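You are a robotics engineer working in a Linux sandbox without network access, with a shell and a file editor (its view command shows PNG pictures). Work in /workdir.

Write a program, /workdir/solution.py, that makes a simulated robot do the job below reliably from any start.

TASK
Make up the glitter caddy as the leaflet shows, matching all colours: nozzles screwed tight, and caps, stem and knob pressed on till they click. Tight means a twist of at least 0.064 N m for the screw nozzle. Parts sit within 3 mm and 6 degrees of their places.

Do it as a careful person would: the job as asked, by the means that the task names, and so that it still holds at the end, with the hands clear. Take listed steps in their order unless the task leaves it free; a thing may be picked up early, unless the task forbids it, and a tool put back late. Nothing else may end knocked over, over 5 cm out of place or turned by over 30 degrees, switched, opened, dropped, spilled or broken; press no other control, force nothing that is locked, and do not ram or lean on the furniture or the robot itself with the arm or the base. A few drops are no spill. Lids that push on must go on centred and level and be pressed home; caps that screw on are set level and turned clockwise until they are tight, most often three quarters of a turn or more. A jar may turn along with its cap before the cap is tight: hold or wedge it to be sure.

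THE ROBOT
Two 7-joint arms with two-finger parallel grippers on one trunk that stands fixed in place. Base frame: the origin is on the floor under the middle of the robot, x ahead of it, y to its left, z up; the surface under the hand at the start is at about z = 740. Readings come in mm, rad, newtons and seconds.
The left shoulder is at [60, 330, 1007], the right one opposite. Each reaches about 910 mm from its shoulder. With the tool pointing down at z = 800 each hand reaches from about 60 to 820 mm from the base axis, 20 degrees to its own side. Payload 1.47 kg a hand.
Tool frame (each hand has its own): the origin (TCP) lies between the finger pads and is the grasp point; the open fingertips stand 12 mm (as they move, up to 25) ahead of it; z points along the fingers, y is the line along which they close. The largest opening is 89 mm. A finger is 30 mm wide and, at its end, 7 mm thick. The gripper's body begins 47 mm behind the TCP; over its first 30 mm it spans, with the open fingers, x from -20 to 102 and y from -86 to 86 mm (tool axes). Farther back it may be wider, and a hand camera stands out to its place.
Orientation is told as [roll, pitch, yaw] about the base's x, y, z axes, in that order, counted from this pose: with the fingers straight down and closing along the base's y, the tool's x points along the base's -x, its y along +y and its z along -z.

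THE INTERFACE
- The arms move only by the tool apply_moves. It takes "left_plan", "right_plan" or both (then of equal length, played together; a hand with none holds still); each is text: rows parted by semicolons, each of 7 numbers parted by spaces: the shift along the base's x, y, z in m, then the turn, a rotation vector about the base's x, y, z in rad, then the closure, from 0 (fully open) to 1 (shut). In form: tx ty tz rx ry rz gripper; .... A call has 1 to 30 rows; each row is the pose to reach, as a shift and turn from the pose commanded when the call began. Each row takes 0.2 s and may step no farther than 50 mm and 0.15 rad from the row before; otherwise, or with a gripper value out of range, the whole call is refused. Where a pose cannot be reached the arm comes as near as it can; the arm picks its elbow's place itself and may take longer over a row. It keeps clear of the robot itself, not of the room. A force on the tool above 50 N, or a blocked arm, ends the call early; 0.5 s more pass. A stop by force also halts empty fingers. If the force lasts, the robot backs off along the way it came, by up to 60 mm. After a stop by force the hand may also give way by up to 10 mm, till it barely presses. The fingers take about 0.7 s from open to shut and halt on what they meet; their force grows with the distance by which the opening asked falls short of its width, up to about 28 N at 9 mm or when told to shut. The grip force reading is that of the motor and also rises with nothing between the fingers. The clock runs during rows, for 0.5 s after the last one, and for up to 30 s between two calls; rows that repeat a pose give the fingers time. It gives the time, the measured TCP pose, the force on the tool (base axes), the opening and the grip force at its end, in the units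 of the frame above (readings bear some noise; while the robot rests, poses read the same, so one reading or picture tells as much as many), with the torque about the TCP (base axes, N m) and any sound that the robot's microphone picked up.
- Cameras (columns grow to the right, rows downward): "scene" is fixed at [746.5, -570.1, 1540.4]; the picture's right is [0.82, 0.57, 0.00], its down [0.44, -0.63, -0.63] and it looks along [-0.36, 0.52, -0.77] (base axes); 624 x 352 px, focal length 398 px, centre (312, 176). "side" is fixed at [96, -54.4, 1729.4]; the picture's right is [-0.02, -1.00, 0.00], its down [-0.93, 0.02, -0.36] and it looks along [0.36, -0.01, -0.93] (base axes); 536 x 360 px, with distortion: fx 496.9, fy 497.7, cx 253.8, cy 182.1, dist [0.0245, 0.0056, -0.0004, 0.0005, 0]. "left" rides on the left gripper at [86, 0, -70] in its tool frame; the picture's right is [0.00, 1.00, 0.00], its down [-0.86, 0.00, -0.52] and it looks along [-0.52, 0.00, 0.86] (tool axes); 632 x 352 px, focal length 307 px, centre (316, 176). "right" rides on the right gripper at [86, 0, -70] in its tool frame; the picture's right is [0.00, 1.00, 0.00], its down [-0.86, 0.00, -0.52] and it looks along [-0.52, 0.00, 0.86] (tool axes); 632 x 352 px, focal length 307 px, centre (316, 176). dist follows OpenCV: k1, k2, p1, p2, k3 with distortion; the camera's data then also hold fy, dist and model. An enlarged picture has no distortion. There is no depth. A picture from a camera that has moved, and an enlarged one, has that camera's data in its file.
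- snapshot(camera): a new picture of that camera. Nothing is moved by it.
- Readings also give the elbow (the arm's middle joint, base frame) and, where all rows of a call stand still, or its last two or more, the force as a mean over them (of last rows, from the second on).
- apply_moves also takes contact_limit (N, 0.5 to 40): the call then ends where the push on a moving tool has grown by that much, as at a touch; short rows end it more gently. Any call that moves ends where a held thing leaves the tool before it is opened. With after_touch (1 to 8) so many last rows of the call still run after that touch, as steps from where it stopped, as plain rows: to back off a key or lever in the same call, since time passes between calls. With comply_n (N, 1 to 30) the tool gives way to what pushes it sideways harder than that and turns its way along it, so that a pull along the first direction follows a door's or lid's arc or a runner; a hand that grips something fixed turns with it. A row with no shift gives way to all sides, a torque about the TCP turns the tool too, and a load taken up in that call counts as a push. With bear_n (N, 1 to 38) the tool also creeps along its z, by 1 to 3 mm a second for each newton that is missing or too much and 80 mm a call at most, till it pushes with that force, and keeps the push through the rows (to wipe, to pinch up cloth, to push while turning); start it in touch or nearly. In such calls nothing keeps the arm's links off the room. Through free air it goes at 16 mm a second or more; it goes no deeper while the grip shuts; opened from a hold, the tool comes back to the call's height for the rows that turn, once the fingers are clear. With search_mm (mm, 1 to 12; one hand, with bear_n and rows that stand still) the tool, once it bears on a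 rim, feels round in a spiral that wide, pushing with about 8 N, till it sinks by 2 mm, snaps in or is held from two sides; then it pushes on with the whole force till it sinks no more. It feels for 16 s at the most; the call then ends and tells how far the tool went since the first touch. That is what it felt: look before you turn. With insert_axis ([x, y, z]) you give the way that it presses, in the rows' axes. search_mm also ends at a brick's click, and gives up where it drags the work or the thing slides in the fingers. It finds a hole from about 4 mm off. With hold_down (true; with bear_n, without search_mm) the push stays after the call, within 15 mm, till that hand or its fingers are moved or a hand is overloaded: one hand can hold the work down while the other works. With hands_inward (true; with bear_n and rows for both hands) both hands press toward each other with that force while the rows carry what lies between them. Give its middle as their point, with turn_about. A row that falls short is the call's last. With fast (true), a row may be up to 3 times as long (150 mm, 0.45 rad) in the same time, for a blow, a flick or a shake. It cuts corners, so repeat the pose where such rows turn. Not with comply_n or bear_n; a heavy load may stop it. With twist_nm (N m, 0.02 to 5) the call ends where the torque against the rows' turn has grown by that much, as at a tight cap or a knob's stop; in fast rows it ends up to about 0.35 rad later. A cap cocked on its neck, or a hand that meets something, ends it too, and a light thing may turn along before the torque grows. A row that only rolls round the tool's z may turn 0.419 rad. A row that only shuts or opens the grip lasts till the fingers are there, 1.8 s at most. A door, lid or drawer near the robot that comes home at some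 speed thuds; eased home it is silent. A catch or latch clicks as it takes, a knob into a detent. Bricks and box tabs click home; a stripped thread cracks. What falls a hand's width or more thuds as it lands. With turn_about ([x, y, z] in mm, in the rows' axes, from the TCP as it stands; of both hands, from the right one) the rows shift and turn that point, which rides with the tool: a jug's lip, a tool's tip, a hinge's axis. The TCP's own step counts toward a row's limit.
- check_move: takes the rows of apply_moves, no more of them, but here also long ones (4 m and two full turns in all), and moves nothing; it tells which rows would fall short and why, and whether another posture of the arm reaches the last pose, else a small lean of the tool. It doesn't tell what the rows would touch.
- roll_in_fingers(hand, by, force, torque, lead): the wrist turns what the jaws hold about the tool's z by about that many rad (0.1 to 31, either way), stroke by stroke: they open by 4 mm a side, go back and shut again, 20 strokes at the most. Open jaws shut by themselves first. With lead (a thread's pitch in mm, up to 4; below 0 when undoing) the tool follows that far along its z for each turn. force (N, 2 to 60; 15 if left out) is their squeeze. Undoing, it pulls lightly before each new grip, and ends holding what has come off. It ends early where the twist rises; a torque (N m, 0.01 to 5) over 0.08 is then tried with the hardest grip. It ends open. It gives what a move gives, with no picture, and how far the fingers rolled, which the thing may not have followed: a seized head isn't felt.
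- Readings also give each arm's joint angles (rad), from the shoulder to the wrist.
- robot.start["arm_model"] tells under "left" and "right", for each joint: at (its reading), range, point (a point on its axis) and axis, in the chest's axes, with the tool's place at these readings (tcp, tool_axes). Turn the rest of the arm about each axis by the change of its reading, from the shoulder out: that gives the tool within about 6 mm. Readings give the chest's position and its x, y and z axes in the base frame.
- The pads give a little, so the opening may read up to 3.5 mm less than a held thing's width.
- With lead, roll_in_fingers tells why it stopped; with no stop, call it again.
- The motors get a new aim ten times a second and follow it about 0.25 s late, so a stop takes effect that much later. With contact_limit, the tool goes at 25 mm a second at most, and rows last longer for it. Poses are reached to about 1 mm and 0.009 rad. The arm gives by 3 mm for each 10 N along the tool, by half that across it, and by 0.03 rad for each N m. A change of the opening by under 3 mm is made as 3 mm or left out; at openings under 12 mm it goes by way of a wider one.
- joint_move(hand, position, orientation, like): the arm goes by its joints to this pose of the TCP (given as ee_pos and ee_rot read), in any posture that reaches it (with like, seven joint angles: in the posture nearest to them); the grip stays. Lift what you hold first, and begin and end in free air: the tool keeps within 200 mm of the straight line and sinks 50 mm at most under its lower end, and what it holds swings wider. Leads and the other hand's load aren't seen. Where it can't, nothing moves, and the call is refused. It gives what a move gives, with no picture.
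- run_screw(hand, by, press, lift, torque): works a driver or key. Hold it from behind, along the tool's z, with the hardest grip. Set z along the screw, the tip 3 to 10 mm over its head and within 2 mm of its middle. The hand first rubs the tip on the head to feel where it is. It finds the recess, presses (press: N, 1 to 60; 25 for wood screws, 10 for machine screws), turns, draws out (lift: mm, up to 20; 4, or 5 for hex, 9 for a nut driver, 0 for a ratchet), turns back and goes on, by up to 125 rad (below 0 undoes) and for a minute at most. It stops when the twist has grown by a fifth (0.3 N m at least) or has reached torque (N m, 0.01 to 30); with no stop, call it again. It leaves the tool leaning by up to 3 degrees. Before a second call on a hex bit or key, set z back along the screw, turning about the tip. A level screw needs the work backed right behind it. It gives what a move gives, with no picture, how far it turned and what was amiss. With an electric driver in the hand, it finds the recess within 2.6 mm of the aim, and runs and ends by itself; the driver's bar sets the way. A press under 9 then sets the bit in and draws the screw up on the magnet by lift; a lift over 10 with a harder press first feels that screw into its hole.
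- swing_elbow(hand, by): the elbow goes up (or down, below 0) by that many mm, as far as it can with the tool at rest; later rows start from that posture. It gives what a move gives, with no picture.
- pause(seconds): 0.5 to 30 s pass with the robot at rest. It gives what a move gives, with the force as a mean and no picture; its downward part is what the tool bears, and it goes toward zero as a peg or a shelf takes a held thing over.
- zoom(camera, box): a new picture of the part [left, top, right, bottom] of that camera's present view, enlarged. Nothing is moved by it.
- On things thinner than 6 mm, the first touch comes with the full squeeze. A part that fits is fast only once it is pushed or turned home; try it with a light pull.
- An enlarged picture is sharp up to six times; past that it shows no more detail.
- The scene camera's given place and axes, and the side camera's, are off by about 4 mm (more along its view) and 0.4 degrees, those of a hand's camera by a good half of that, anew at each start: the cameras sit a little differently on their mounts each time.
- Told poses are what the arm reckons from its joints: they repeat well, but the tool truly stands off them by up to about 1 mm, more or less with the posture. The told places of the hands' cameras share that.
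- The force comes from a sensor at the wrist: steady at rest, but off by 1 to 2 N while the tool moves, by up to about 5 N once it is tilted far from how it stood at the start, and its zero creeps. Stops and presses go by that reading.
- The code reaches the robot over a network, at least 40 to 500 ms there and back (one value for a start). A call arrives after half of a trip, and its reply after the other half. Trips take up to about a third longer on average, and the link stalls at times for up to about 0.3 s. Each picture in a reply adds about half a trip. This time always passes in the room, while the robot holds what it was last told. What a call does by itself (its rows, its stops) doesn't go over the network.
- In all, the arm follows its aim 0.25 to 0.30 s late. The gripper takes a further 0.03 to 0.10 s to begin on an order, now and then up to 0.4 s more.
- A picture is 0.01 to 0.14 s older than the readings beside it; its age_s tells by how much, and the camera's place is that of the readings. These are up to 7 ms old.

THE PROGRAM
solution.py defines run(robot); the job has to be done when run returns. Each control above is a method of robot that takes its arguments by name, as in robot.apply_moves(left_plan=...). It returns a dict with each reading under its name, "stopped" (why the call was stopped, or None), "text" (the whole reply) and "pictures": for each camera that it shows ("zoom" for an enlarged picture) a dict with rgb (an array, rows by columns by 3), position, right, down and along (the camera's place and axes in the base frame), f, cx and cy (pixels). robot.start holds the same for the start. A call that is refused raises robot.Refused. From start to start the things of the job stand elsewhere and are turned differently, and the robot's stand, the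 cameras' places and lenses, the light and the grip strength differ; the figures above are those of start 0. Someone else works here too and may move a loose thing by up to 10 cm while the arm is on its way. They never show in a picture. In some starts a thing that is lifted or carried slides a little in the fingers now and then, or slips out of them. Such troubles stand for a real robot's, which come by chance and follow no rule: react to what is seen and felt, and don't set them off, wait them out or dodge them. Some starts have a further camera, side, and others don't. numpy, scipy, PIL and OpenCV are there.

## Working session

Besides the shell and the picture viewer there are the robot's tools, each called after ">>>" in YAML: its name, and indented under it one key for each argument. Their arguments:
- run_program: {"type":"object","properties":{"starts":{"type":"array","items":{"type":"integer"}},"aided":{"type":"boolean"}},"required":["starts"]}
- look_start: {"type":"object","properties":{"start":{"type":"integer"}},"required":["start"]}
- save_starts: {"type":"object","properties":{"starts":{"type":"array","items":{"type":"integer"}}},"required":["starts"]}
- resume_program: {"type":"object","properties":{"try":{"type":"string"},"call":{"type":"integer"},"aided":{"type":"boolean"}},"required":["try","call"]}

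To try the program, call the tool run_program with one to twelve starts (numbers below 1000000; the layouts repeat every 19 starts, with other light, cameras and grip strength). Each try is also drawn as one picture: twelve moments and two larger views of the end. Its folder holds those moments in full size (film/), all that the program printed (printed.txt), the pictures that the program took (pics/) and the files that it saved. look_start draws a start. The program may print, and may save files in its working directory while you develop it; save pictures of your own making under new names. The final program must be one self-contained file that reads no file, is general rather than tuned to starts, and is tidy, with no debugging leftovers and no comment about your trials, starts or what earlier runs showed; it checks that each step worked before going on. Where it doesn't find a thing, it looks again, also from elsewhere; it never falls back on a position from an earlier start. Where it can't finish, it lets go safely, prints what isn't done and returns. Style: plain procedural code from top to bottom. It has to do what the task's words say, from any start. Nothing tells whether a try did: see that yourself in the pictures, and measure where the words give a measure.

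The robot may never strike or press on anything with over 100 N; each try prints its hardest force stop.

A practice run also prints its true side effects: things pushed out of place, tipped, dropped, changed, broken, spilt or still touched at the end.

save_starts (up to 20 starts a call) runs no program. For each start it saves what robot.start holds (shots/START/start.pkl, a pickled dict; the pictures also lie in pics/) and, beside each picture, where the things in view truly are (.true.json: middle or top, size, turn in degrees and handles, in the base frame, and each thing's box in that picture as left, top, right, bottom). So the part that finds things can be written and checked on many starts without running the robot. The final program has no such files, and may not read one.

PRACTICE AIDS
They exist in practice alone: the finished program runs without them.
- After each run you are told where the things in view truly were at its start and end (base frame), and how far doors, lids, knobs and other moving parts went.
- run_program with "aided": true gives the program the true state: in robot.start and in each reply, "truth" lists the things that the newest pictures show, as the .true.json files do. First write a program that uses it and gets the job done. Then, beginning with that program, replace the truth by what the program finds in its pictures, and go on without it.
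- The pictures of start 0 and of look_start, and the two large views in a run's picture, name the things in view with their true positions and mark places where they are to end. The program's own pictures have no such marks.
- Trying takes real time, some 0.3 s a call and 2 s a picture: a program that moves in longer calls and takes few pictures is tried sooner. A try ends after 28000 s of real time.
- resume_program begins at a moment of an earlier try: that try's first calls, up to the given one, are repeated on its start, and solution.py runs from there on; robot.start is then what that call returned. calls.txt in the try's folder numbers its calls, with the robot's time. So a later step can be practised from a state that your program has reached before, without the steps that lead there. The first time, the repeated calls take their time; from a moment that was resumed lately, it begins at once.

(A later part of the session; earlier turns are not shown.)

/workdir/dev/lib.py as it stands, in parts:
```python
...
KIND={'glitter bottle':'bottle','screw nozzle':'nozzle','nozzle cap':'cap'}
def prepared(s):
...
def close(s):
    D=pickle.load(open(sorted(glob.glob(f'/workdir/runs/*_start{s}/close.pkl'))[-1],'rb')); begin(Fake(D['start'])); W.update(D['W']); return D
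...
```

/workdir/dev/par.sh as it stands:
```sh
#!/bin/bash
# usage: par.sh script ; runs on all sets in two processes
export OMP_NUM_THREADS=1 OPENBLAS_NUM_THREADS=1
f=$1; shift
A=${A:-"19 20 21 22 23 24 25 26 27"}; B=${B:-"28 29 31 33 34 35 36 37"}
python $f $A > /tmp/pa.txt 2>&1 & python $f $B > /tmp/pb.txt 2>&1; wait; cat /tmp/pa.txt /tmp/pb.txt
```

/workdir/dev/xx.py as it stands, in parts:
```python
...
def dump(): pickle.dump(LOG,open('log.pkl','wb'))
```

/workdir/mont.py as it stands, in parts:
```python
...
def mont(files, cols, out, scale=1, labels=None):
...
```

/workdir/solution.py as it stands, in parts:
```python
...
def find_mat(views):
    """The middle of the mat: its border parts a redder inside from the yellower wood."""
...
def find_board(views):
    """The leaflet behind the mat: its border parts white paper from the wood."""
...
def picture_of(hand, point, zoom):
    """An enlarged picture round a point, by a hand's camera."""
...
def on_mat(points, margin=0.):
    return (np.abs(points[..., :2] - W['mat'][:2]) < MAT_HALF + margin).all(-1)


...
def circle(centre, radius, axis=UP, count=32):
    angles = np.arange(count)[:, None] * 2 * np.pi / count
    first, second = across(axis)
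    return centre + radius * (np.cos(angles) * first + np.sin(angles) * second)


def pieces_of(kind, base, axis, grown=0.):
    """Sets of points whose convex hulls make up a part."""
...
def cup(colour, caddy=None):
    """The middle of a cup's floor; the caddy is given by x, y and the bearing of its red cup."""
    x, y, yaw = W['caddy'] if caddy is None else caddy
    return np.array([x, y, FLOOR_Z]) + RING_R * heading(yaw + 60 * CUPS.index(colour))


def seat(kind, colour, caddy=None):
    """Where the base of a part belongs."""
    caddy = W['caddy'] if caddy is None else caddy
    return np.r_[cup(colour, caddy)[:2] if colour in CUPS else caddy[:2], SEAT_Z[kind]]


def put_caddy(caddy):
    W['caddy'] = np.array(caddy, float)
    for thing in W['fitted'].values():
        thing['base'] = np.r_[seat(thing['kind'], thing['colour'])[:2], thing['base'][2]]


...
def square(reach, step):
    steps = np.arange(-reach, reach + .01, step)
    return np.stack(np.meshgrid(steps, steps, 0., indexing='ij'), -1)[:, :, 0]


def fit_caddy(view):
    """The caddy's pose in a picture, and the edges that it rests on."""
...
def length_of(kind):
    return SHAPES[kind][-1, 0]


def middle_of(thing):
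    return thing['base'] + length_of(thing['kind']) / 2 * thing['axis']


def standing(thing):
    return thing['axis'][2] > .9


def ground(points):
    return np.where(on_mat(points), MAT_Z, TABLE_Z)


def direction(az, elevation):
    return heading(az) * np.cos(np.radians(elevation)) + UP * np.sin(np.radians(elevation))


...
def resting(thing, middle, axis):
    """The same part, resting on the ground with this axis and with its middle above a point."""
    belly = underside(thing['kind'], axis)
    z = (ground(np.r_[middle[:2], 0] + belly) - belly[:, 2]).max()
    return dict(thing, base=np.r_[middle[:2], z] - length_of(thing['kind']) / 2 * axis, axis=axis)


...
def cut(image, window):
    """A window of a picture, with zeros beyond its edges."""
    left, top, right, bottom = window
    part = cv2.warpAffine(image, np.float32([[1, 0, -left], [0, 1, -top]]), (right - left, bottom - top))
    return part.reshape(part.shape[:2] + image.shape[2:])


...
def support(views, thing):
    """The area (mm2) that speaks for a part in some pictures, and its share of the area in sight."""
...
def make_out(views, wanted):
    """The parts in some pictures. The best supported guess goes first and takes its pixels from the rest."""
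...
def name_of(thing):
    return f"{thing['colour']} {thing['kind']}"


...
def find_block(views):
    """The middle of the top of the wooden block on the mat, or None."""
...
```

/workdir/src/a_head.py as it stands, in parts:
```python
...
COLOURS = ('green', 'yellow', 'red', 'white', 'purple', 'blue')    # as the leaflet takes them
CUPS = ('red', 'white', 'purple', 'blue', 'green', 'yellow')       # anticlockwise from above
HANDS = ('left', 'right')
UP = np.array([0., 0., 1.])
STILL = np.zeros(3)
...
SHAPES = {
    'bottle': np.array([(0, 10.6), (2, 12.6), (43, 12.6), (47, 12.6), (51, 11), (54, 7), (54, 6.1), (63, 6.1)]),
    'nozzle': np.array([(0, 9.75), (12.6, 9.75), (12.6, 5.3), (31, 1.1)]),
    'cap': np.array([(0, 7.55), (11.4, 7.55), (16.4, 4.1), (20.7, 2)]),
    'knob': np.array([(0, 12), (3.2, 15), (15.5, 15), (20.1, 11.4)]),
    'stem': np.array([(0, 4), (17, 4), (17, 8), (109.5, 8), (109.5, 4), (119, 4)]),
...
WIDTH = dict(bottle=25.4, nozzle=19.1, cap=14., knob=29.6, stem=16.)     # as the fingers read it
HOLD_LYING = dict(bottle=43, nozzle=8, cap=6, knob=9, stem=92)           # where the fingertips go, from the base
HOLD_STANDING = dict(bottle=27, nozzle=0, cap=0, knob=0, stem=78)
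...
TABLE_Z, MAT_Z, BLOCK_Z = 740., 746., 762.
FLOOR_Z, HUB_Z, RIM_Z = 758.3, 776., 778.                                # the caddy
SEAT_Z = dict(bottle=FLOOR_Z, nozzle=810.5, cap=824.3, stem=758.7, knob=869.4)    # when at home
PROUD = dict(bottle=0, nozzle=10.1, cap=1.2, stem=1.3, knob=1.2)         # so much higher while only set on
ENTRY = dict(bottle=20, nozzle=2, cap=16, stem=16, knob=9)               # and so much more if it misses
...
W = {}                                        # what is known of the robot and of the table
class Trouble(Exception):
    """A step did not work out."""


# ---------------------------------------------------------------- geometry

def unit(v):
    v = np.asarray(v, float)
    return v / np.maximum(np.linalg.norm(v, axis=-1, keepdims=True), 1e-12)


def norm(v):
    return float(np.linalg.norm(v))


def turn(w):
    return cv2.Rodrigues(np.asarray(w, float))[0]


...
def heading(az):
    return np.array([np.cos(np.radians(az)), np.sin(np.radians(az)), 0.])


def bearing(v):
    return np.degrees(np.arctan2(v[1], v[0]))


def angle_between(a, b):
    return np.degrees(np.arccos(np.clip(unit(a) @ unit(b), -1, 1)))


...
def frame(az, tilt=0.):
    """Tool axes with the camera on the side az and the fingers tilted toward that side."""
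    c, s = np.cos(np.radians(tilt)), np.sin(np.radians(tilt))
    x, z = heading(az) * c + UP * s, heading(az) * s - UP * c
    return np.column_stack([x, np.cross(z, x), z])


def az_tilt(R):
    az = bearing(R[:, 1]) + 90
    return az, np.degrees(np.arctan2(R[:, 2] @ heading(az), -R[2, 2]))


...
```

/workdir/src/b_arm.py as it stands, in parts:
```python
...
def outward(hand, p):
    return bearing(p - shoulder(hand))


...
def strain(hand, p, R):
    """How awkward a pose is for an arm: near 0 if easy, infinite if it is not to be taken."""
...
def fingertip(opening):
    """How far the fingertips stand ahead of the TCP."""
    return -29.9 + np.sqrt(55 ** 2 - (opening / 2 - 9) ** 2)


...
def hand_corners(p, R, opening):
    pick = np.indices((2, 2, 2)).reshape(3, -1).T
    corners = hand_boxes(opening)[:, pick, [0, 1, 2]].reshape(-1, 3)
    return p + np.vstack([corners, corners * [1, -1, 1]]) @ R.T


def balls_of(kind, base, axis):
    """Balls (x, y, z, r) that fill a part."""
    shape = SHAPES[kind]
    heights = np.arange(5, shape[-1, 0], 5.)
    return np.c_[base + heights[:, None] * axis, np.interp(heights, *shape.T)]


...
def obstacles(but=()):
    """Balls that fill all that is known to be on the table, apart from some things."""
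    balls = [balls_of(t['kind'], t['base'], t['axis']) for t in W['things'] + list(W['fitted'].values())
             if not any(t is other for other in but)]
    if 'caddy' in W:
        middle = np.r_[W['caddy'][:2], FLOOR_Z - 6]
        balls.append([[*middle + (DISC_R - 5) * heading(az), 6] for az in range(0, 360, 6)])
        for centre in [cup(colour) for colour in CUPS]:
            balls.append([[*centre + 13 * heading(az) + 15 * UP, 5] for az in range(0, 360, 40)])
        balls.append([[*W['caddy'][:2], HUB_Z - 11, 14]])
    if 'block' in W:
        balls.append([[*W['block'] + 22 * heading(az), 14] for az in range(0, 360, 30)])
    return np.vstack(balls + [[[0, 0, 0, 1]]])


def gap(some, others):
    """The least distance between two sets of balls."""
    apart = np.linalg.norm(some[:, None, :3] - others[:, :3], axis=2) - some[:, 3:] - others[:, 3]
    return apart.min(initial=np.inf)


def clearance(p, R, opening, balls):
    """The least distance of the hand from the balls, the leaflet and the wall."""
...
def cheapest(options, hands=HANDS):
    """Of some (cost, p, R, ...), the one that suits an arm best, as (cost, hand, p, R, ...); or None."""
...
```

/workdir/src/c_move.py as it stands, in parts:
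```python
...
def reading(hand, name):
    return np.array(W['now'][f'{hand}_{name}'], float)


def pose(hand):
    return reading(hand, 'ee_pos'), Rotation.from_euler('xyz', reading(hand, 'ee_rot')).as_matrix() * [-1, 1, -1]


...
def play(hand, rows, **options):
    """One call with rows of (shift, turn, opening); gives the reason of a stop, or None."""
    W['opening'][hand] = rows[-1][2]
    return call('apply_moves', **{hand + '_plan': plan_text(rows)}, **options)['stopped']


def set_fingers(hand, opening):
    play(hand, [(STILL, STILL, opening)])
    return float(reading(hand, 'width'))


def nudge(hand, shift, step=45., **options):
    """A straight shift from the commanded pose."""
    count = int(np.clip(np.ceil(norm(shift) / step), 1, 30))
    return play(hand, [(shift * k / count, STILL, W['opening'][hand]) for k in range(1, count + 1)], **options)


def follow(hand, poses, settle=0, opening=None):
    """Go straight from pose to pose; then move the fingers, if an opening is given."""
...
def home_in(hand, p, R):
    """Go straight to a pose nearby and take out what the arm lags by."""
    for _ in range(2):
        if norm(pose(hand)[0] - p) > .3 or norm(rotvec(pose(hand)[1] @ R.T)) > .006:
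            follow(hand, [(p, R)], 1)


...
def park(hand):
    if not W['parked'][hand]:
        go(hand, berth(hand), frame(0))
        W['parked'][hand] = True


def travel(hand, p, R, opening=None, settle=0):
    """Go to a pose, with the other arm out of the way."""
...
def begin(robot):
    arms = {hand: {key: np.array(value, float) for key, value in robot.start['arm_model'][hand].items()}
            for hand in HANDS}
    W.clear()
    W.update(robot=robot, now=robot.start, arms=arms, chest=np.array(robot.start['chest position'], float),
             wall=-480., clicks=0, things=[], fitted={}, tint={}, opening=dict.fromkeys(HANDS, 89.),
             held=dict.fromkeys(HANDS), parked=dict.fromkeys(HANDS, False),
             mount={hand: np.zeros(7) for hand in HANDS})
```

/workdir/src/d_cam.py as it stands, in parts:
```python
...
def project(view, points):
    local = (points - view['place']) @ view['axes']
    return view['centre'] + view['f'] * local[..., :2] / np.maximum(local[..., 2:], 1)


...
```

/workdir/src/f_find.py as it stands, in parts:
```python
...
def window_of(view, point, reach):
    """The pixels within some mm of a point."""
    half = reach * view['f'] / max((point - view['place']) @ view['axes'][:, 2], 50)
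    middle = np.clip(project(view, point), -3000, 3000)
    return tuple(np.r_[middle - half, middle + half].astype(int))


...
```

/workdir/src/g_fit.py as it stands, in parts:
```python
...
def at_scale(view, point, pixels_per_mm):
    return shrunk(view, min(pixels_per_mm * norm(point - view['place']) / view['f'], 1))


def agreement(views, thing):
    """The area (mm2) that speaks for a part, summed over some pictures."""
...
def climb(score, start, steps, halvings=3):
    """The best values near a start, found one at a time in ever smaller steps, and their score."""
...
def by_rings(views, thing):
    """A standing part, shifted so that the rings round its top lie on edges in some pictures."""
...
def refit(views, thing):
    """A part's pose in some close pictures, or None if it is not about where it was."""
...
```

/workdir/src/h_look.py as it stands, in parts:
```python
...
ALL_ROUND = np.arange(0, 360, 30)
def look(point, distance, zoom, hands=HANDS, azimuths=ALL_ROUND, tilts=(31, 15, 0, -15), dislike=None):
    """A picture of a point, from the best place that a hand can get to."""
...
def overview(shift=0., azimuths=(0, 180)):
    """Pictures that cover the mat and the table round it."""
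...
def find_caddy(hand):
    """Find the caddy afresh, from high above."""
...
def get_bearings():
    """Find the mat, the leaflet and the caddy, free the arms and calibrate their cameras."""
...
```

```bash
cd /workdir; cat >> src/h_look.py <<'E'


def check_caddy(hand):
    """Measure where the caddy stands now, as one hand sees it."""
    for attempt in range(4):
        centre = np.r_[W['caddy'][:2], RIM_Z]
        azimuths = outward(hand, centre) + (80, -80)[attempt % 2] + np.array([-30, 0, 30]) if attempt else ALL_ROUND
        try:
            return put_caddy(fit_caddy(look(centre, 240, 1.6, [hand], azimuths))[0])
        except Trouble:
            find_caddy(hand)
    raise Trouble('the caddy cannot be made out')


def survey():
    """Find all loose parts afresh, each time from other places."""
    count = W['surveys']
    W['surveys'] += 1
    if count:
        check_caddy(HANDS[W['parked']['left']])
    views = overview((0, 40, -30, 110)[count % 4], ((0, 180), (90, -90), (45, -135))[count % 3])
    if not count:
        W['mat'], W['board'] = find_mat(views)[0], find_board(views)
    W['block'], W['things'] = find_block(views), []
    for kinds in (('bottle', 'knob'), ('nozzle',), ('cap',)):
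        W['things'] += make_out(views, [dict(kind=kind, colour=colour) for kind, colour in PARTS
                                        if kind in kinds and (kind, colour) not in W['fitted']])
    if W['block'] is not None and ('stem', 'wood') not in W['fitted']:
        W['things'].append(dict(kind='stem', colour='wood', base=W['block'] - 11 * UP, axis=UP))


def forget(thing):
    W['things'] = [other for other in W['things'] if name_of(other) != name_of(thing)]


def remember(thing):
    forget(thing)
    W['things'].append(thing)


def close_up(view, thing):
    """A picture in which the other parts are left out of account."""
    others = [other for other in W['things'] if other is not thing and norm(other['base'] - thing['base']) < 150]
    return dict(view, load=[piece for t in others for piece in pieces_of(t['kind'], t['base'], t['axis'], 1)])


def inspect(thing):
    """A part's pose from two close pictures, one from its side and one from above; None if it is not there."""
    upright_stem = thing['kind'] == 'stem' and standing(thing)
    point, balls = middle_of(thing) + 35 * UP * upright_stem, obstacles([thing])

    def hidden(sight):
        return 2 * (gap(np.c_[point - np.arange(20, 200, 15)[:, None] * sight, np.full(12, 10)], balls) < 0)

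    side = look(point, 200, ZOOM[thing['kind']], tilts=(0, -15, 15),
                dislike=lambda sight: hidden(sight) + abs(sight[:2] @ thing['axis'][:2]))
    above = look(point, 200, ZOOM[thing['kind']],
                 dislike=lambda sight: hidden(sight) if angle_between(sight, side['axes'][:, 2]) > 22 else np.inf)
    views = [close_up(view, thing) for view in (side, above)]
    if not upright_stem:
        return refit(views, thing)
    block = find_block(views[1:])
    return by_rings(views, thing) if block is not None and norm(block - W['block']) < 6 else None


def locate(kind, colour):
    """A loose part's pose as it is now. If it is not where it was, the whole table is searched."""
    for attempt in range(5):
        if attempt:
            survey()
        for thing in W['things']:
            found = inspect(thing) if (thing['kind'], thing['colour']) == (kind, colour) else None
            if found:
                remember(found)
                return found
    raise Lost(f'the {colour} {kind} is not to be found')
E
cat > src/i_plan.py <<'E'
# ---------------------------------------------------------------- planning grips

def headroom(p, R, kind):
    """How high the hand is above the ground, open for a part or shut on it."""
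    corners = np.vstack([hand_corners(p, R, WIDTH[kind] + spare) for spare in (0, SPARE)])
    return (corners[:, 2] - np.where(on_mat(corners, 2), MAT_Z, ground(corners))).min()


def tightness(p, R, kind, balls):
    """The cost of having little room for the open hand."""
    room = clearance(p, R, WIDTH[kind] + SPARE, balls)
    return max(12 - room, 0) ** 2 / 50 if room > 1.5 else np.inf


def in_hand(thing, p, R):
    """A part in the tool frame, once the fingers have centred it."""
    return dict(thing, base=R.T @ (thing['base'] - p) * [1, 0, 1], axis=unit(R.T @ thing['axis'] * [1, 0, 1]))


def bite(held):
    """How many mm of a held part's barrel lie between the pads."""
    shape = SHAPES[held['kind']]
    heights = np.arange(.5, shape[-1, 0])
    points = held['base'] + heights[np.interp(heights, *shape.T) == shape[:, 1].max(), None] * held['axis']
    return ((np.abs(points[:, 0]) < 15) & (points[:, 2] < fingertip(WIDTH[held['kind']]) - 2)).sum()


def grip_at(thing, R, nearer_base=0.):
    """The TCP for a grip with these tool axes, as deep as the ground allows."""
    kind, tilt = thing['kind'], az_tilt(R)[1]
    if standing(thing):
        back, corner = UP, 0
        point = thing['base'] + UP * (HOLD_STANDING[kind] + 15 * abs(R[2, 0]))
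    else:
        back, corner = unit(np.cross(R[:, 1], thing['axis'])), -15 * np.clip(tilt / 50, -1, 1)
        back *= np.sign(back[2])
        point = thing['base'] + (HOLD_LYING[kind] - nearer_base) * thing['axis'] - back * WIDTH[kind] / 2
    p = point - R @ [corner, 0, fingertip(WIDTH[kind])]
    return p + back * max(1.5 - headroom(p, R, kind), 0) / back[2]


def levelled(thing):
    """A part that stands, or lies flat on even ground, with its pose made exact; else None."""
    if standing(thing):
        return thing
    heights = ground(middle_of(thing) + circle(STILL, length_of(thing['kind']) / 2 + 3))
    if abs(thing['axis'][2]) < .18 and np.ptp(heights) == 0:
        return resting(thing, middle_of(thing), heading(bearing(thing['axis'])))


def grips(thing, to_fit):
    """Ways to grip a part, as (cost, p, R). To fit a lying part, the hand must lean far over toward its top."""
    kind, along = thing['kind'], bearing(thing['axis'])
    if standing(thing):
        ways = [(abs(tilt) / 30, frame(az, tilt), 0) for az in range(0, 360, 15) for tilt in (0, 15, 30, -12)]
    elif to_fit:
        ways = [(rank / 3, frame(along + 180, tilt), 0) for rank, tilt in enumerate(SLANTS[kind])]
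    else:
        square_on = np.degrees(np.arcsin(thing['axis'][2]))
        ways = [(abs(tilt - side * square_on) / 40 + abs(roll) / 25 + shift / 40,
                 turn(thing['axis'] * np.radians(roll)) @ frame(along + 90 - 90 * side, tilt), shift)
                for side in (1, -1) for tilt in (0, 12, -12, 24, -24, 36) for roll in (0, 12, -12, 24, -24)
                for shift in ((0, 20) if length_of(kind) > 50 else (0,))]
    balls, found = obstacles([thing]), []
    for cost, R, shift in ways:
        p = grip_at(thing, R, shift)
        length = bite(in_hand(thing, p, R))
        if length >= 4:
            found.append((cost + max(9 - length, 0) / 4 + tightness(p, R, kind, balls), p, R))
    return found


def placings(held, base):
    """Ways to bring a held part upright to a place in the caddy, as (cost, p, R)."""
    tilt = np.degrees(np.arctan2(held['axis'][0], -held['axis'][2]))
    balls = obstacles([t for t in W['fitted'].values() if norm((t['base'] - base)[:2]) < 20])
    poses = [(base - R @ held['base'], R) for R in (frame(az, tilt) for az in range(0, 360, 10))]
    return [(tightness(p, R, held['kind'], balls), p, R) for p, R in poses]


def laid(held, spot, az):
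    """The tool pose that lays a held part flat on a spot, or stands it there, and the part's pose then."""
    x, _, z = held['axis']
    R = frame(az, np.degrees(np.arctan2(x, -z) if held['stood'] else np.arctan(z / x)))
    part = resting(held, spot, UP if held['stood'] else R @ held['axis'])
    p = part['base'] - R @ held['base']
    return p + UP * max(.5 - headroom(p, R, held['kind']), 0), R, part


def staging(hand):
    """Where to put down what a hand holds so that it can be gripped well: tool pose and the part's pose."""
    held, here, balls = W['held'][hand], pose(hand)[0], obstacles()
    spots = (W['mat'] + square(300, 25)).reshape(-1, 3)
    spots = spots[on_mat(spots, -25 - length_of(held['kind']) / 2)]
    costs = (np.linalg.norm(spots - here, axis=1) + np.linalg.norm(spots[:, :2] - W['caddy'][:2], axis=1) / 2) / 400
    best = (np.inf,)
    for cost, spot in zip(np.sort(costs), spots[np.argsort(costs)]):
        if cost > best[0] or gap(np.r_[spot + 10 * UP, length_of(held['kind']) / 2][None], balls) < 25:
            continue
        for az in ALL_ROUND:
            p, R, part = laid(held, spot, az)
            total = cost + tightness(p, R, held['kind'], balls)
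            if total < best[0]:
                total += strain(hand, p, R)
            if total < best[0] and not held['stood']:
                total += (cheapest(grips(part, True)) or [5])[0]
            if total < best[0]:
                best = (total, p, R, part)
    if best[0] == np.inf:
        raise Trouble('there is no room to put a part down')
    return best[1:]
E
cat > src/j_hand.py <<'E'
# ---------------------------------------------------------------- picking up and putting down

def height(hand):
    return pose(hand)[0][2]


def feel_down(hand, z, step, limit=3.):
    """Go down to a height; whether something was met on the way."""
    return bool(nudge(hand, UP * (z - height(hand)), step, contact_limit=limit))


def holds(hand, kind):
    return abs(reading(hand, 'width') - WIDTH[kind]) < 1.6


def let_go(hand, kind, rise=40.):
    """Take the push off, open the fingers and rise."""
    play(hand, [(STILL, STILL, WIDTH[kind] + SPARE)] * 2)
    W['held'][hand] = None
    nudge(hand, rise * UP, 15)


def still_there(view, thing):
    """Whether a picture shows a part just where it is thought to be."""
    if thing['kind'] == 'stem' and standing(thing):
        return True
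    views = [at_scale(close_up(view, thing), middle_of(thing), 2)]
    shift = climb(lambda xy: agreement(views, dict(thing, base=thing['base'] + [*xy, 0])), [0, 0], 2 * np.eye(2), 1)[0]
    return support(views, thing)[1] > .1 and norm(shift) < 4


def pick_up(hand, thing, p, R):
    kind, balls = thing['kind'], balls_of(thing['kind'], thing['base'], thing['axis'])
    hover = p + UP * max((balls[:, 2] + balls[:, 3]).max() + 8 - hand_corners(p, R, WIDTH[kind])[:, 2].min(), 25)
    travel(hand, hover, R, WIDTH[kind] + SPARE, 2)
    if not still_there(picture_of(hand, middle_of(thing), ZOOM[kind] * .7), thing):
        raise Trouble(f'the {name_of(thing)} has moved')
    home_in(hand, hover, R)
    feel_down(hand, p[2], 3)
    if height(hand) > p[2] + 2.5:
        raise Trouble(f'something is in the way of the {name_of(thing)}')
    set_fingers(hand, 0)
    if not holds(hand, kind):
        let_go(hand, kind)
        raise Trouble(f'the fingers missed the {name_of(thing)}')
    W['held'][hand] = dict(in_hand(thing, *pose(hand)), stood=standing(thing))
    forget(thing)
    if nudge(hand, 25 * UP, 9) or not holds(hand, kind):
        raise Trouble(f'the {name_of(thing)} did not come along')


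def put_down(hand):
    p, R, part = staging(hand)
    travel(hand, p + 18 * UP, R, settle=1)
    feel_down(hand, p[2] - 6, 2, 2)
    let_go(hand, part['kind'])
    remember(part)


def fetch(kind, colour):
    """Pick a part up so that it can be set upright, laying it down again first if need be. Gives the hand."""
    for _ in range(4):
        thing = locate(kind, colour)
        level = levelled(thing)
        if level:
            remember(level)
            thing = level
        plan = level and cheapest(grips(thing, True))
        if plan and plan[0] < 2.5:
            check_caddy(plan[1])
            pick_up(plan[1], thing, *plan[2:])
            return plan[1]
        plan = cheapest(grips(thing, False))
        if not plan:
            raise Trouble(f'the {colour} {kind} cannot be reached')
        pick_up(plan[1], thing, *plan[2:])
        put_down(plan[1])
    raise Trouble(f'the {colour} {kind} will not lie well')
E
cat > src/k_join.py <<'E'
# ---------------------------------------------------------------- putting together

def spiral(step, rings):
    """Points of a hexagonal grid round nought, the nearest first."""
    points = [step * (i * heading(0) + j * heading(60)) for i in range(-rings, rings + 1) for j in range(-rings, rings + 1)
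              if abs(i + j) <= rings]
    return sorted(points, key=lambda point: (round(norm(point), 1), bearing(point)))


def set_on(hand):
    """Lower the held part onto its place; where it lands on a rim, lift it and try next to that."""
    held = W['held'][hand]
    kind, colour = held['kind'], held['colour']
    base = seat(kind, colour) + PROUD[kind] * UP
    plan = cheapest(placings(held, base), [hand])
    if not plan:
        raise Trouble(f'there is no room to fit the {name_of(held)}')
    p, R = plan[2:]
    travel(hand, p + UP * (ENTRY[kind] + 14), R, settle=2)
    for offset in spiral(*SEARCH[kind]):
        home_in(hand, p + offset + UP * (ENTRY[kind] + 4), R)
        met = feel_down(hand, p[2] - 4, 1.5)
        if met and height(hand) > p[2] + 3:
            met = feel_down(hand, p[2] - 4, 1, 4)
        if not holds(hand, kind) or not met:
            raise Trouble(f'the {name_of(held)} met nothing at its place')
        if height(hand) < p[2] + 3:
            W['fitted'][kind, colour] = dict(kind=kind, colour=colour, base=base, axis=UP)
            return
        nudge(hand, UP * (p[2] + ENTRY[kind] + 5 - height(hand)))
    raise Trouble(f'the {name_of(held)} does not go on')


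def push_home(hand):
    """Push down, harder and harder, till a click is heard; then ease off. Whether it clicked."""
    way = -UP - .35 * heading(outward(hand, pose(hand)[0]))      # under load the arm gives outward
    clicks, gone = W['clicks'], 0
    while W['clicks'] == clicks and gone < 32 and reading(hand, 'contact_force')[2] < 45.5:
        step = 2.5 if reading(hand, 'contact_force')[2] < 36 else 1
        gone += step
        if nudge(hand, way * step):
            return W['clicks'] > clicks
    nudge(hand, -way * gone)
    return W['clicks'] > clicks


def press_on(kind, colour):
    """Press on a part's top with the shut fingers till it clicks."""
    def touching():
        return seat(kind, colour) + UP * (length_of(kind) + fingertip(0))

    balls = obstacles([t for t in W['fitted'].values() if t['colour'] == colour or colour not in CUPS])
    plan = cheapest([(max(8 - clearance(touching(), frame(az), 0, balls), 0), touching(), frame(az)) for az in ALL_ROUND])
    if not plan:
        raise Trouble(f'the {colour} {kind} cannot be pressed')
    _, hand, _, R = plan
    check_caddy(hand)
    travel(hand, touching() + 22 * UP, R, 0, 1)
    met = feel_down(hand, touching()[2] - 4, 1.5)
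    proud = height(hand) - touching()[2]
    if not met:
        del W['fitted'][kind, colour]
        raise Trouble(f'the {colour} {kind} is not on its place')
    clicked = push_home(hand)
    nudge(hand, 30 * UP)
    if not clicked:
        raise Trouble(f'the {colour} {kind} did not click')


def wedge(hand, force):
    """Lean the gripped bottle over till it jams in its cup."""
    away = heading(outward(hand, pose(hand)[0]))
    for _ in range(9):
        row = (.3 * away, np.cross(UP, away) * np.radians(.8), 0)
        play(hand, [row] * 3, bear_n=BEAR, turn_about=[0, 0, 768 - height(hand)])
        if -reading(hand, 'contact_force') @ away > force:
            break


def stroke(hand, p, R, side_force):
    """Grip the nozzle and turn it clockwise once; then let go and turn back.

    Gives the angle turned, how far the nozzle sank, and whether the twist ended the turn.
    """
    home_in(hand, p, R)
    set_fingers(hand, 0)
    if not holds(hand, 'nozzle'):
        return None
    play(hand, [(STILL, STILL, 0)] * 3, bear_n=BEAR)
    if side_force:
        wedge(hand, side_force)
    steps = [.04] * 8 + [.08] * 11 if side_force else [.15, .3] + [.405] * 11
    top, axis = height(hand), pose(hand)[1][:, 2] if side_force else -UP
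    stopped = play(hand, [(STILL, axis * angle, 0) for angle in np.cumsum(steps)],
                   bear_n=BEAR, twist_nm=TIGHT if side_force else .06)
    sunk, az = top - height(hand), az_tilt(pose(hand)[1])[0]
    angle = np.radians((az_tilt(R)[0] - az + 30) % 360 - 30)
    eased = UP * .6 * max(reading(hand, 'contact_force')[2], 0)
    follow(hand, [(np.r_[p[:2], height(hand)] + eased, frame(az))], 0, WIDTH['nozzle'] + 10)
    count = int(abs(angle) / .41) + 1
    play(hand, [(STILL, UP * angle * k / count, W['opening'][hand]) for k in range(1, count + 1)])
    return angle, sunk, 'torque' in str(stopped)


def screw_tight(colour):
    """Run a nozzle down its thread. The bottle turns along before it is tight, so the last turn is made with it wedged."""
    nozzle = W['fitted']['nozzle', colour]
    plan = cheapest([(0, nozzle['base'] + 27.5 * UP, frame(outward(hand, nozzle['base']))) for hand in HANDS])
    if not plan:
        raise Trouble(f'the {colour} nozzle cannot be reached')
    hand = plan[1]
    check_caddy(hand)
    R = frame(outward(hand, nozzle['base']) + 142)
    travel(hand, nozzle['base'] + 65 * UP, R, WIDTH['nozzle'] + SPARE, 1)
    if feel_down(hand, nozzle['base'][2] + 27.5, 3):
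        raise Trouble(f'something is in the way of the {colour} nozzle')
    side_force, wedged = 0, 0
    for _ in range(30):
        result = stroke(hand, nozzle['base'] + 27.5 * UP, R, side_force)
        if not result:
            del W['fitted']['nozzle', colour]
            raise Trouble(f'the {colour} nozzle is not on its bottle')
        angle, sunk, stopped = result
        run_down = sunk > .6 * angle * PITCH
        nozzle['base'][2] = max(nozzle['base'][2] - angle * PITCH * run_down, SEAT_Z['nozzle'])
        if stopped and nozzle['base'][2] > SEAT_Z['nozzle'] + 6:
            raise Trouble(f'the {colour} nozzle sits askew')
        if stopped and side_force:
            nozzle['base'][2] = SEAT_Z['nozzle']
            return nudge(hand, 45 * UP, 15)
        wedged += side_force > 0
        side_force = 0 if side_force or (run_down and not stopped) else min(7 + 2 * wedged, 12)
    raise Trouble(f'the {colour} nozzle does not get tight')
E
cat > src/l_run.py <<'E'
# ---------------------------------------------------------------- the job

def free_hands():
    """After a mishap: rise, and put down whatever is still held."""
    for hand in HANDS:
        held = W['held'][hand]
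        if not W['parked'][hand]:
            if held and reading(hand, 'width') < WIDTH[held['kind']] / 2:
                W['held'][hand] = held = None
            if not held and W['opening'][hand] < 1 and reading(hand, 'width') > 3:
                set_fingers(hand, reading(hand, 'width') + SPARE)
            nudge(hand, 35 * UP, 12)
            if held:
                put_down(hand)


def fit(kind, colour):
    """One step of the leaflet, taken up again from where it stands after any mishap."""
    for attempt in range(8):
        try:
            if attempt:
                free_hands()
            if (kind, colour) not in W['fitted']:
                hand = fetch(kind, colour)
                clicks = W['clicks']
                set_on(hand)
                if kind in ('stem', 'knob') and W['clicks'] == clicks:
                    push_home(hand)
                let_go(hand, kind, 55)
            if kind == 'nozzle':
                screw_tight(colour)
            elif kind != 'bottle' and W['clicks'] == clicks:
                press_on(kind, colour)
            W['fitted'][kind, colour]['base'] = seat(kind, colour)
            return
        except Trouble as trouble:
            print(f'{trouble}; trying again')
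    raise Lost(f'the {colour} {kind} could not be fitted')


def run(robot):
    begin(robot)
    to_do = list(PARTS)
    try:
        get_bearings()
        survey()
        while to_do:
            fit(*to_do[0])
            to_do.pop(0)
    except (Trouble, Lost) as trouble:
        print(f'giving up: {trouble}')
    try:
        free_hands()
        for hand in HANDS:
            park(hand)
    except Trouble as trouble:
        print(f'the hands could not be parked: {trouble}')
    print('not done: ' + ', '.join(f'{colour} {kind}' for kind, colour in to_do) if to_do else 'the caddy is made up')
E
python - <<'E'
def sub(f,a,b):
    s=open(f).read(); assert s.count(a)==1,(f,a,s.count(a)); open(f,'w').write(s.replace(a,b))
sub('src/a_head.py',"HANDS = (","""PARTS = [(kind, colour) for kind in ('bottle', 'nozzle', 'cap') for colour in COLOURS] + [('stem', 'wood'), ('knob', 'pink')]
HANDS = (""")
sub('src/a_head.py',"SPARE = ","""SLANTS = dict(bottle=(55, 48, 62), nozzle=(52, 58, 47), cap=(60, 54), knob=(55,), stem=(60, 52))    # tool tilts
ZOOM = dict(bottle=2.5, nozzle=3.5, cap=3.5, knob=3.5, stem=1.9)
SEARCH = dict(bottle=(2., 2), nozzle=(1.5, 1), cap=(3., 1), stem=(1.2, 3), knob=(1.2, 3))    # step and rings
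BEAR, TIGHT, PITCH = 11., .09, 1.6 / (2 * np.pi)                         # screwing: N, N m, mm per rad
SPARE = """)
sub('src/a_head.py','''    """A step did not work out."""
''','''    """A step did not work out."""


class Lost(Exception):
    """A step will not work out."""
''')
sub('src/b_arm.py',"    if 'block' in W:","    if W['block'] is not None:")
sub('src/c_move.py',"clicks=0, things=[]","clicks=0, surveys=0, block=None, things=[]")
E
cat > dev/build.py <<'E'
import glob,sys
parts=[open(f).read().strip('\n') for f in sorted(glob.glob('/workdir/src/*.py'))+sys.argv[1:]]
open('/workdir/solution.py','w').write('\n\n\n'.join(parts)+'\n')
E
cat > dev/t18.py <<'E'
exec(open('/workdir/dev/lib.py').read())
import time,os
# cache the surveyed layouts
for s in [int(a) for a in sys.argv[1:]]:
    D=prepared(s) if s<38 else close(s); V=[v for v in D['log'] if v['name']=='tile']
    W['mat']=find_mat(V)[0]; W['board']=find_board(V); W['block']=find_block(V); W['things']=[]
    for kinds in (('bottle', 'knob'), ('nozzle',), ('cap',)):
        W['things'] += make_out(V, [dict(kind=kind, colour=colour) for kind, colour in PARTS if kind in kinds])
    W['things'].append(dict(kind='stem', colour='wood', base=W['block'] - 11 * UP, axis=UP))
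    T={tuple(x['centre']):x for v in V for x in v['truth'] or []}; msg=[]
    for x in T.values():
        k=KIND.get(x['name'])
        if not k: continue
        d,i=min([(norm(middle_of(f)-x['centre']),i) for i,f in enumerate(W['things']) if f['kind']==k]); f=W['things'][i]; tilt=angle_between(f['axis'],UP)
        if d>6 or abs(tilt-x['tilt'])>35: msg.append(f"{k} {x['centre']} t{x['tilt']} -> {f['colour']} d{d:.1f} t{tilt:.0f}")
        else: W['things'][i]=resting(f,np.array(x['centre']),direction(bearing(f['axis']),90-x['tilt']) if x['tilt']>5 else UP)
    print(s,len(W['things']),*msg,sep=' | ',flush=True)
    pickle.dump(dict(W={k:v for k,v in W.items() if k not in('robot','now')},start={k:v for k,v in D['start'].items() if k!='pictures'}),open(f'/workdir/dev/lay{s}.pkl','wb'))
E
A="19 20 21 22 23 24 25 26 27 38 39 40 44" B="28 29 31 33 34 35 36 37 45 49 51 53 55 56" timeout 570 dev/par.sh dev/t18.py
```

```text
19 | 20
20 | 20
21 | 20
22 | 20
23 | 20
24 | 20
25 | 20
26 | 20 | bottle [323.0, -235.0, 752.0] t90 -> green d9.0 t73
27 | 20 | bottle [424.0, -325.0, 752.0] t90 -> green d9.1 t73
38 | 20
39 | 20
40 | 20
44 | 20
28 | 20 | bottle [463.0, -338.0, 753.0] t90 -> green d8.5 t73
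29 | 20
31 | 20
33 | 20
34 | 20
35 | 20
36 | 20
37 | 20
45 | 20 | bottle [323.0, -235.0, 752.0] t90 -> green d9.1 t73 | bottle [526.0, -187.0, 777.0] t0 -> green d206.8 t73
49 | 20
51 | 20
53 | 20
55 | 20
56 | 20
```

```bash
cd /workdir; cat > /tmp/a.py <<'E'
exec(open('/workdir/dev/lib.py').read())
ims=[]
for s,P in ((26,[323,-235,752]),(27,[424,-325,752]),(28,[463,-338,753])):
    D=prepared(s); V=[v for v in D['log'] if v['name']=='tile']; W['mat']=find_mat(V)[0]; print(s,W['mat'])
    P=np.array(P,float); V=sorted(V,key=lambda v:norm(project(v,P)-(316,176)))[:2]
    for v in V: ims.append(cv2.resize(cut(v['rgb'][...,::-1].copy(),window_of(v,P,70)),(300,300),interpolation=cv2.INTER_CUBIC))
D=close(45); P=np.array([323,-235,752.])
for v in D['log']:
    if 'thing' in v and name_of(v['thing'])=='green bottle': ims.append(cv2.resize(cut(v['rgb'][...,::-1].copy(),window_of(v,P,70)),(300,300))); print([t for t in v['truth'] if 'bottle' in t['name']])
mont(ims,4,'v/a.png')
E
python /tmp/a.py
```

```text
26 [400. 138. 746.]
27 [450.  46. 746.]
28 [400.  40. 746.]
[{'name': 'glitter bottle', 'centre': [588.0, 130.0, 762.0], 'size': [25.0, 25.0, 63.0], 'yaw': 115.0, 'tilt': 69, 'foot_top_z': [735.0, 790.0]}, {'name': 'glitter bottle', 'centre': [552.0, 240.0, 777.0], 'size': [25.0, 25.0, 63.0], 'yaw': -146.0, 'tilt': 0, 'foot_top_z': [746.0, 809.0]}, {'name': 'glitter bottle', 'centre': [323.0, -235.0, 752.0], 'size': [25.0, 25.0, 63.0], 'yaw': 6.0, 'tilt': 90, 'foot_top_z': [738.0, 767.0]}, {'name': 'glitter bottle', 'centre': [549.0, 47.0, 777.0], 'size': [25.0, 25.0, 63.0], 'yaw': -98.0, 'tilt': 0, 'foot_top_z': [746.0, 809.0]}, {'name': 'glitter bottle', 'centre': [544.0, 397.0, 777.0], 'size': [25.0, 25.0, 63.0], 'yaw': 44.0, 'tilt': 0, 'foot_top_z': [746.0, 809.0]}, {'name':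 'glitter bottle', 'centre': [526.0, -187.0, 777.0], 'size': [25.0, 25.0, 63.0], 'yaw': -88.0, 'tilt': 0, 'foot_top_z': [746.0, 809.0]}]
[{'name': 'glitter bottle', 'centre': [588.0, 130.0, 762.0], 'size': [25.0, 25.0, 63.0], 'yaw': 115.0, 'tilt': 69, 'foot_top_z': [735.0, 790.0]}, {'name': 'glitter bottle', 'centre': [552.0, 240.0, 777.0], 'size': [25.0, 25.0, 63.0], 'yaw': -146.0, 'tilt': 0, 'foot_top_z': [746.0, 809.0]}, {'name': 'glitter bottle', 'centre': [323.0, -235.0, 752.0], 'size': [25.0, 25.0, 63.0], 'yaw': 6.0, 'tilt': 90, 'foot_top_z': [738.0, 767.0]}, {'name': 'glitter bottle', 'centre': [549.0, 47.0, 777.0], 'size': [25.0, 25.0, 63.0], 'yaw': -98.0, 'tilt': 0, 'foot_top_z': [746.0, 809.0]}, {'name': 'glitter bottle', 'centre': [544.0, 397.0, 777.0], 'size': [25.0, 25.0, 63.0], 'yaw': 44.0, 'tilt': 0, 'foot_top_z': [746.0, 809.0]}, {'name': 'glitter bottle', 'centre': [526.0, -187.0, 777.0], 'size': [25.0, 25.0, 63.0], 'yaw': -88.0, 'tilt': 0, 'foot_top_z': [746.0, 809.0]}]
```

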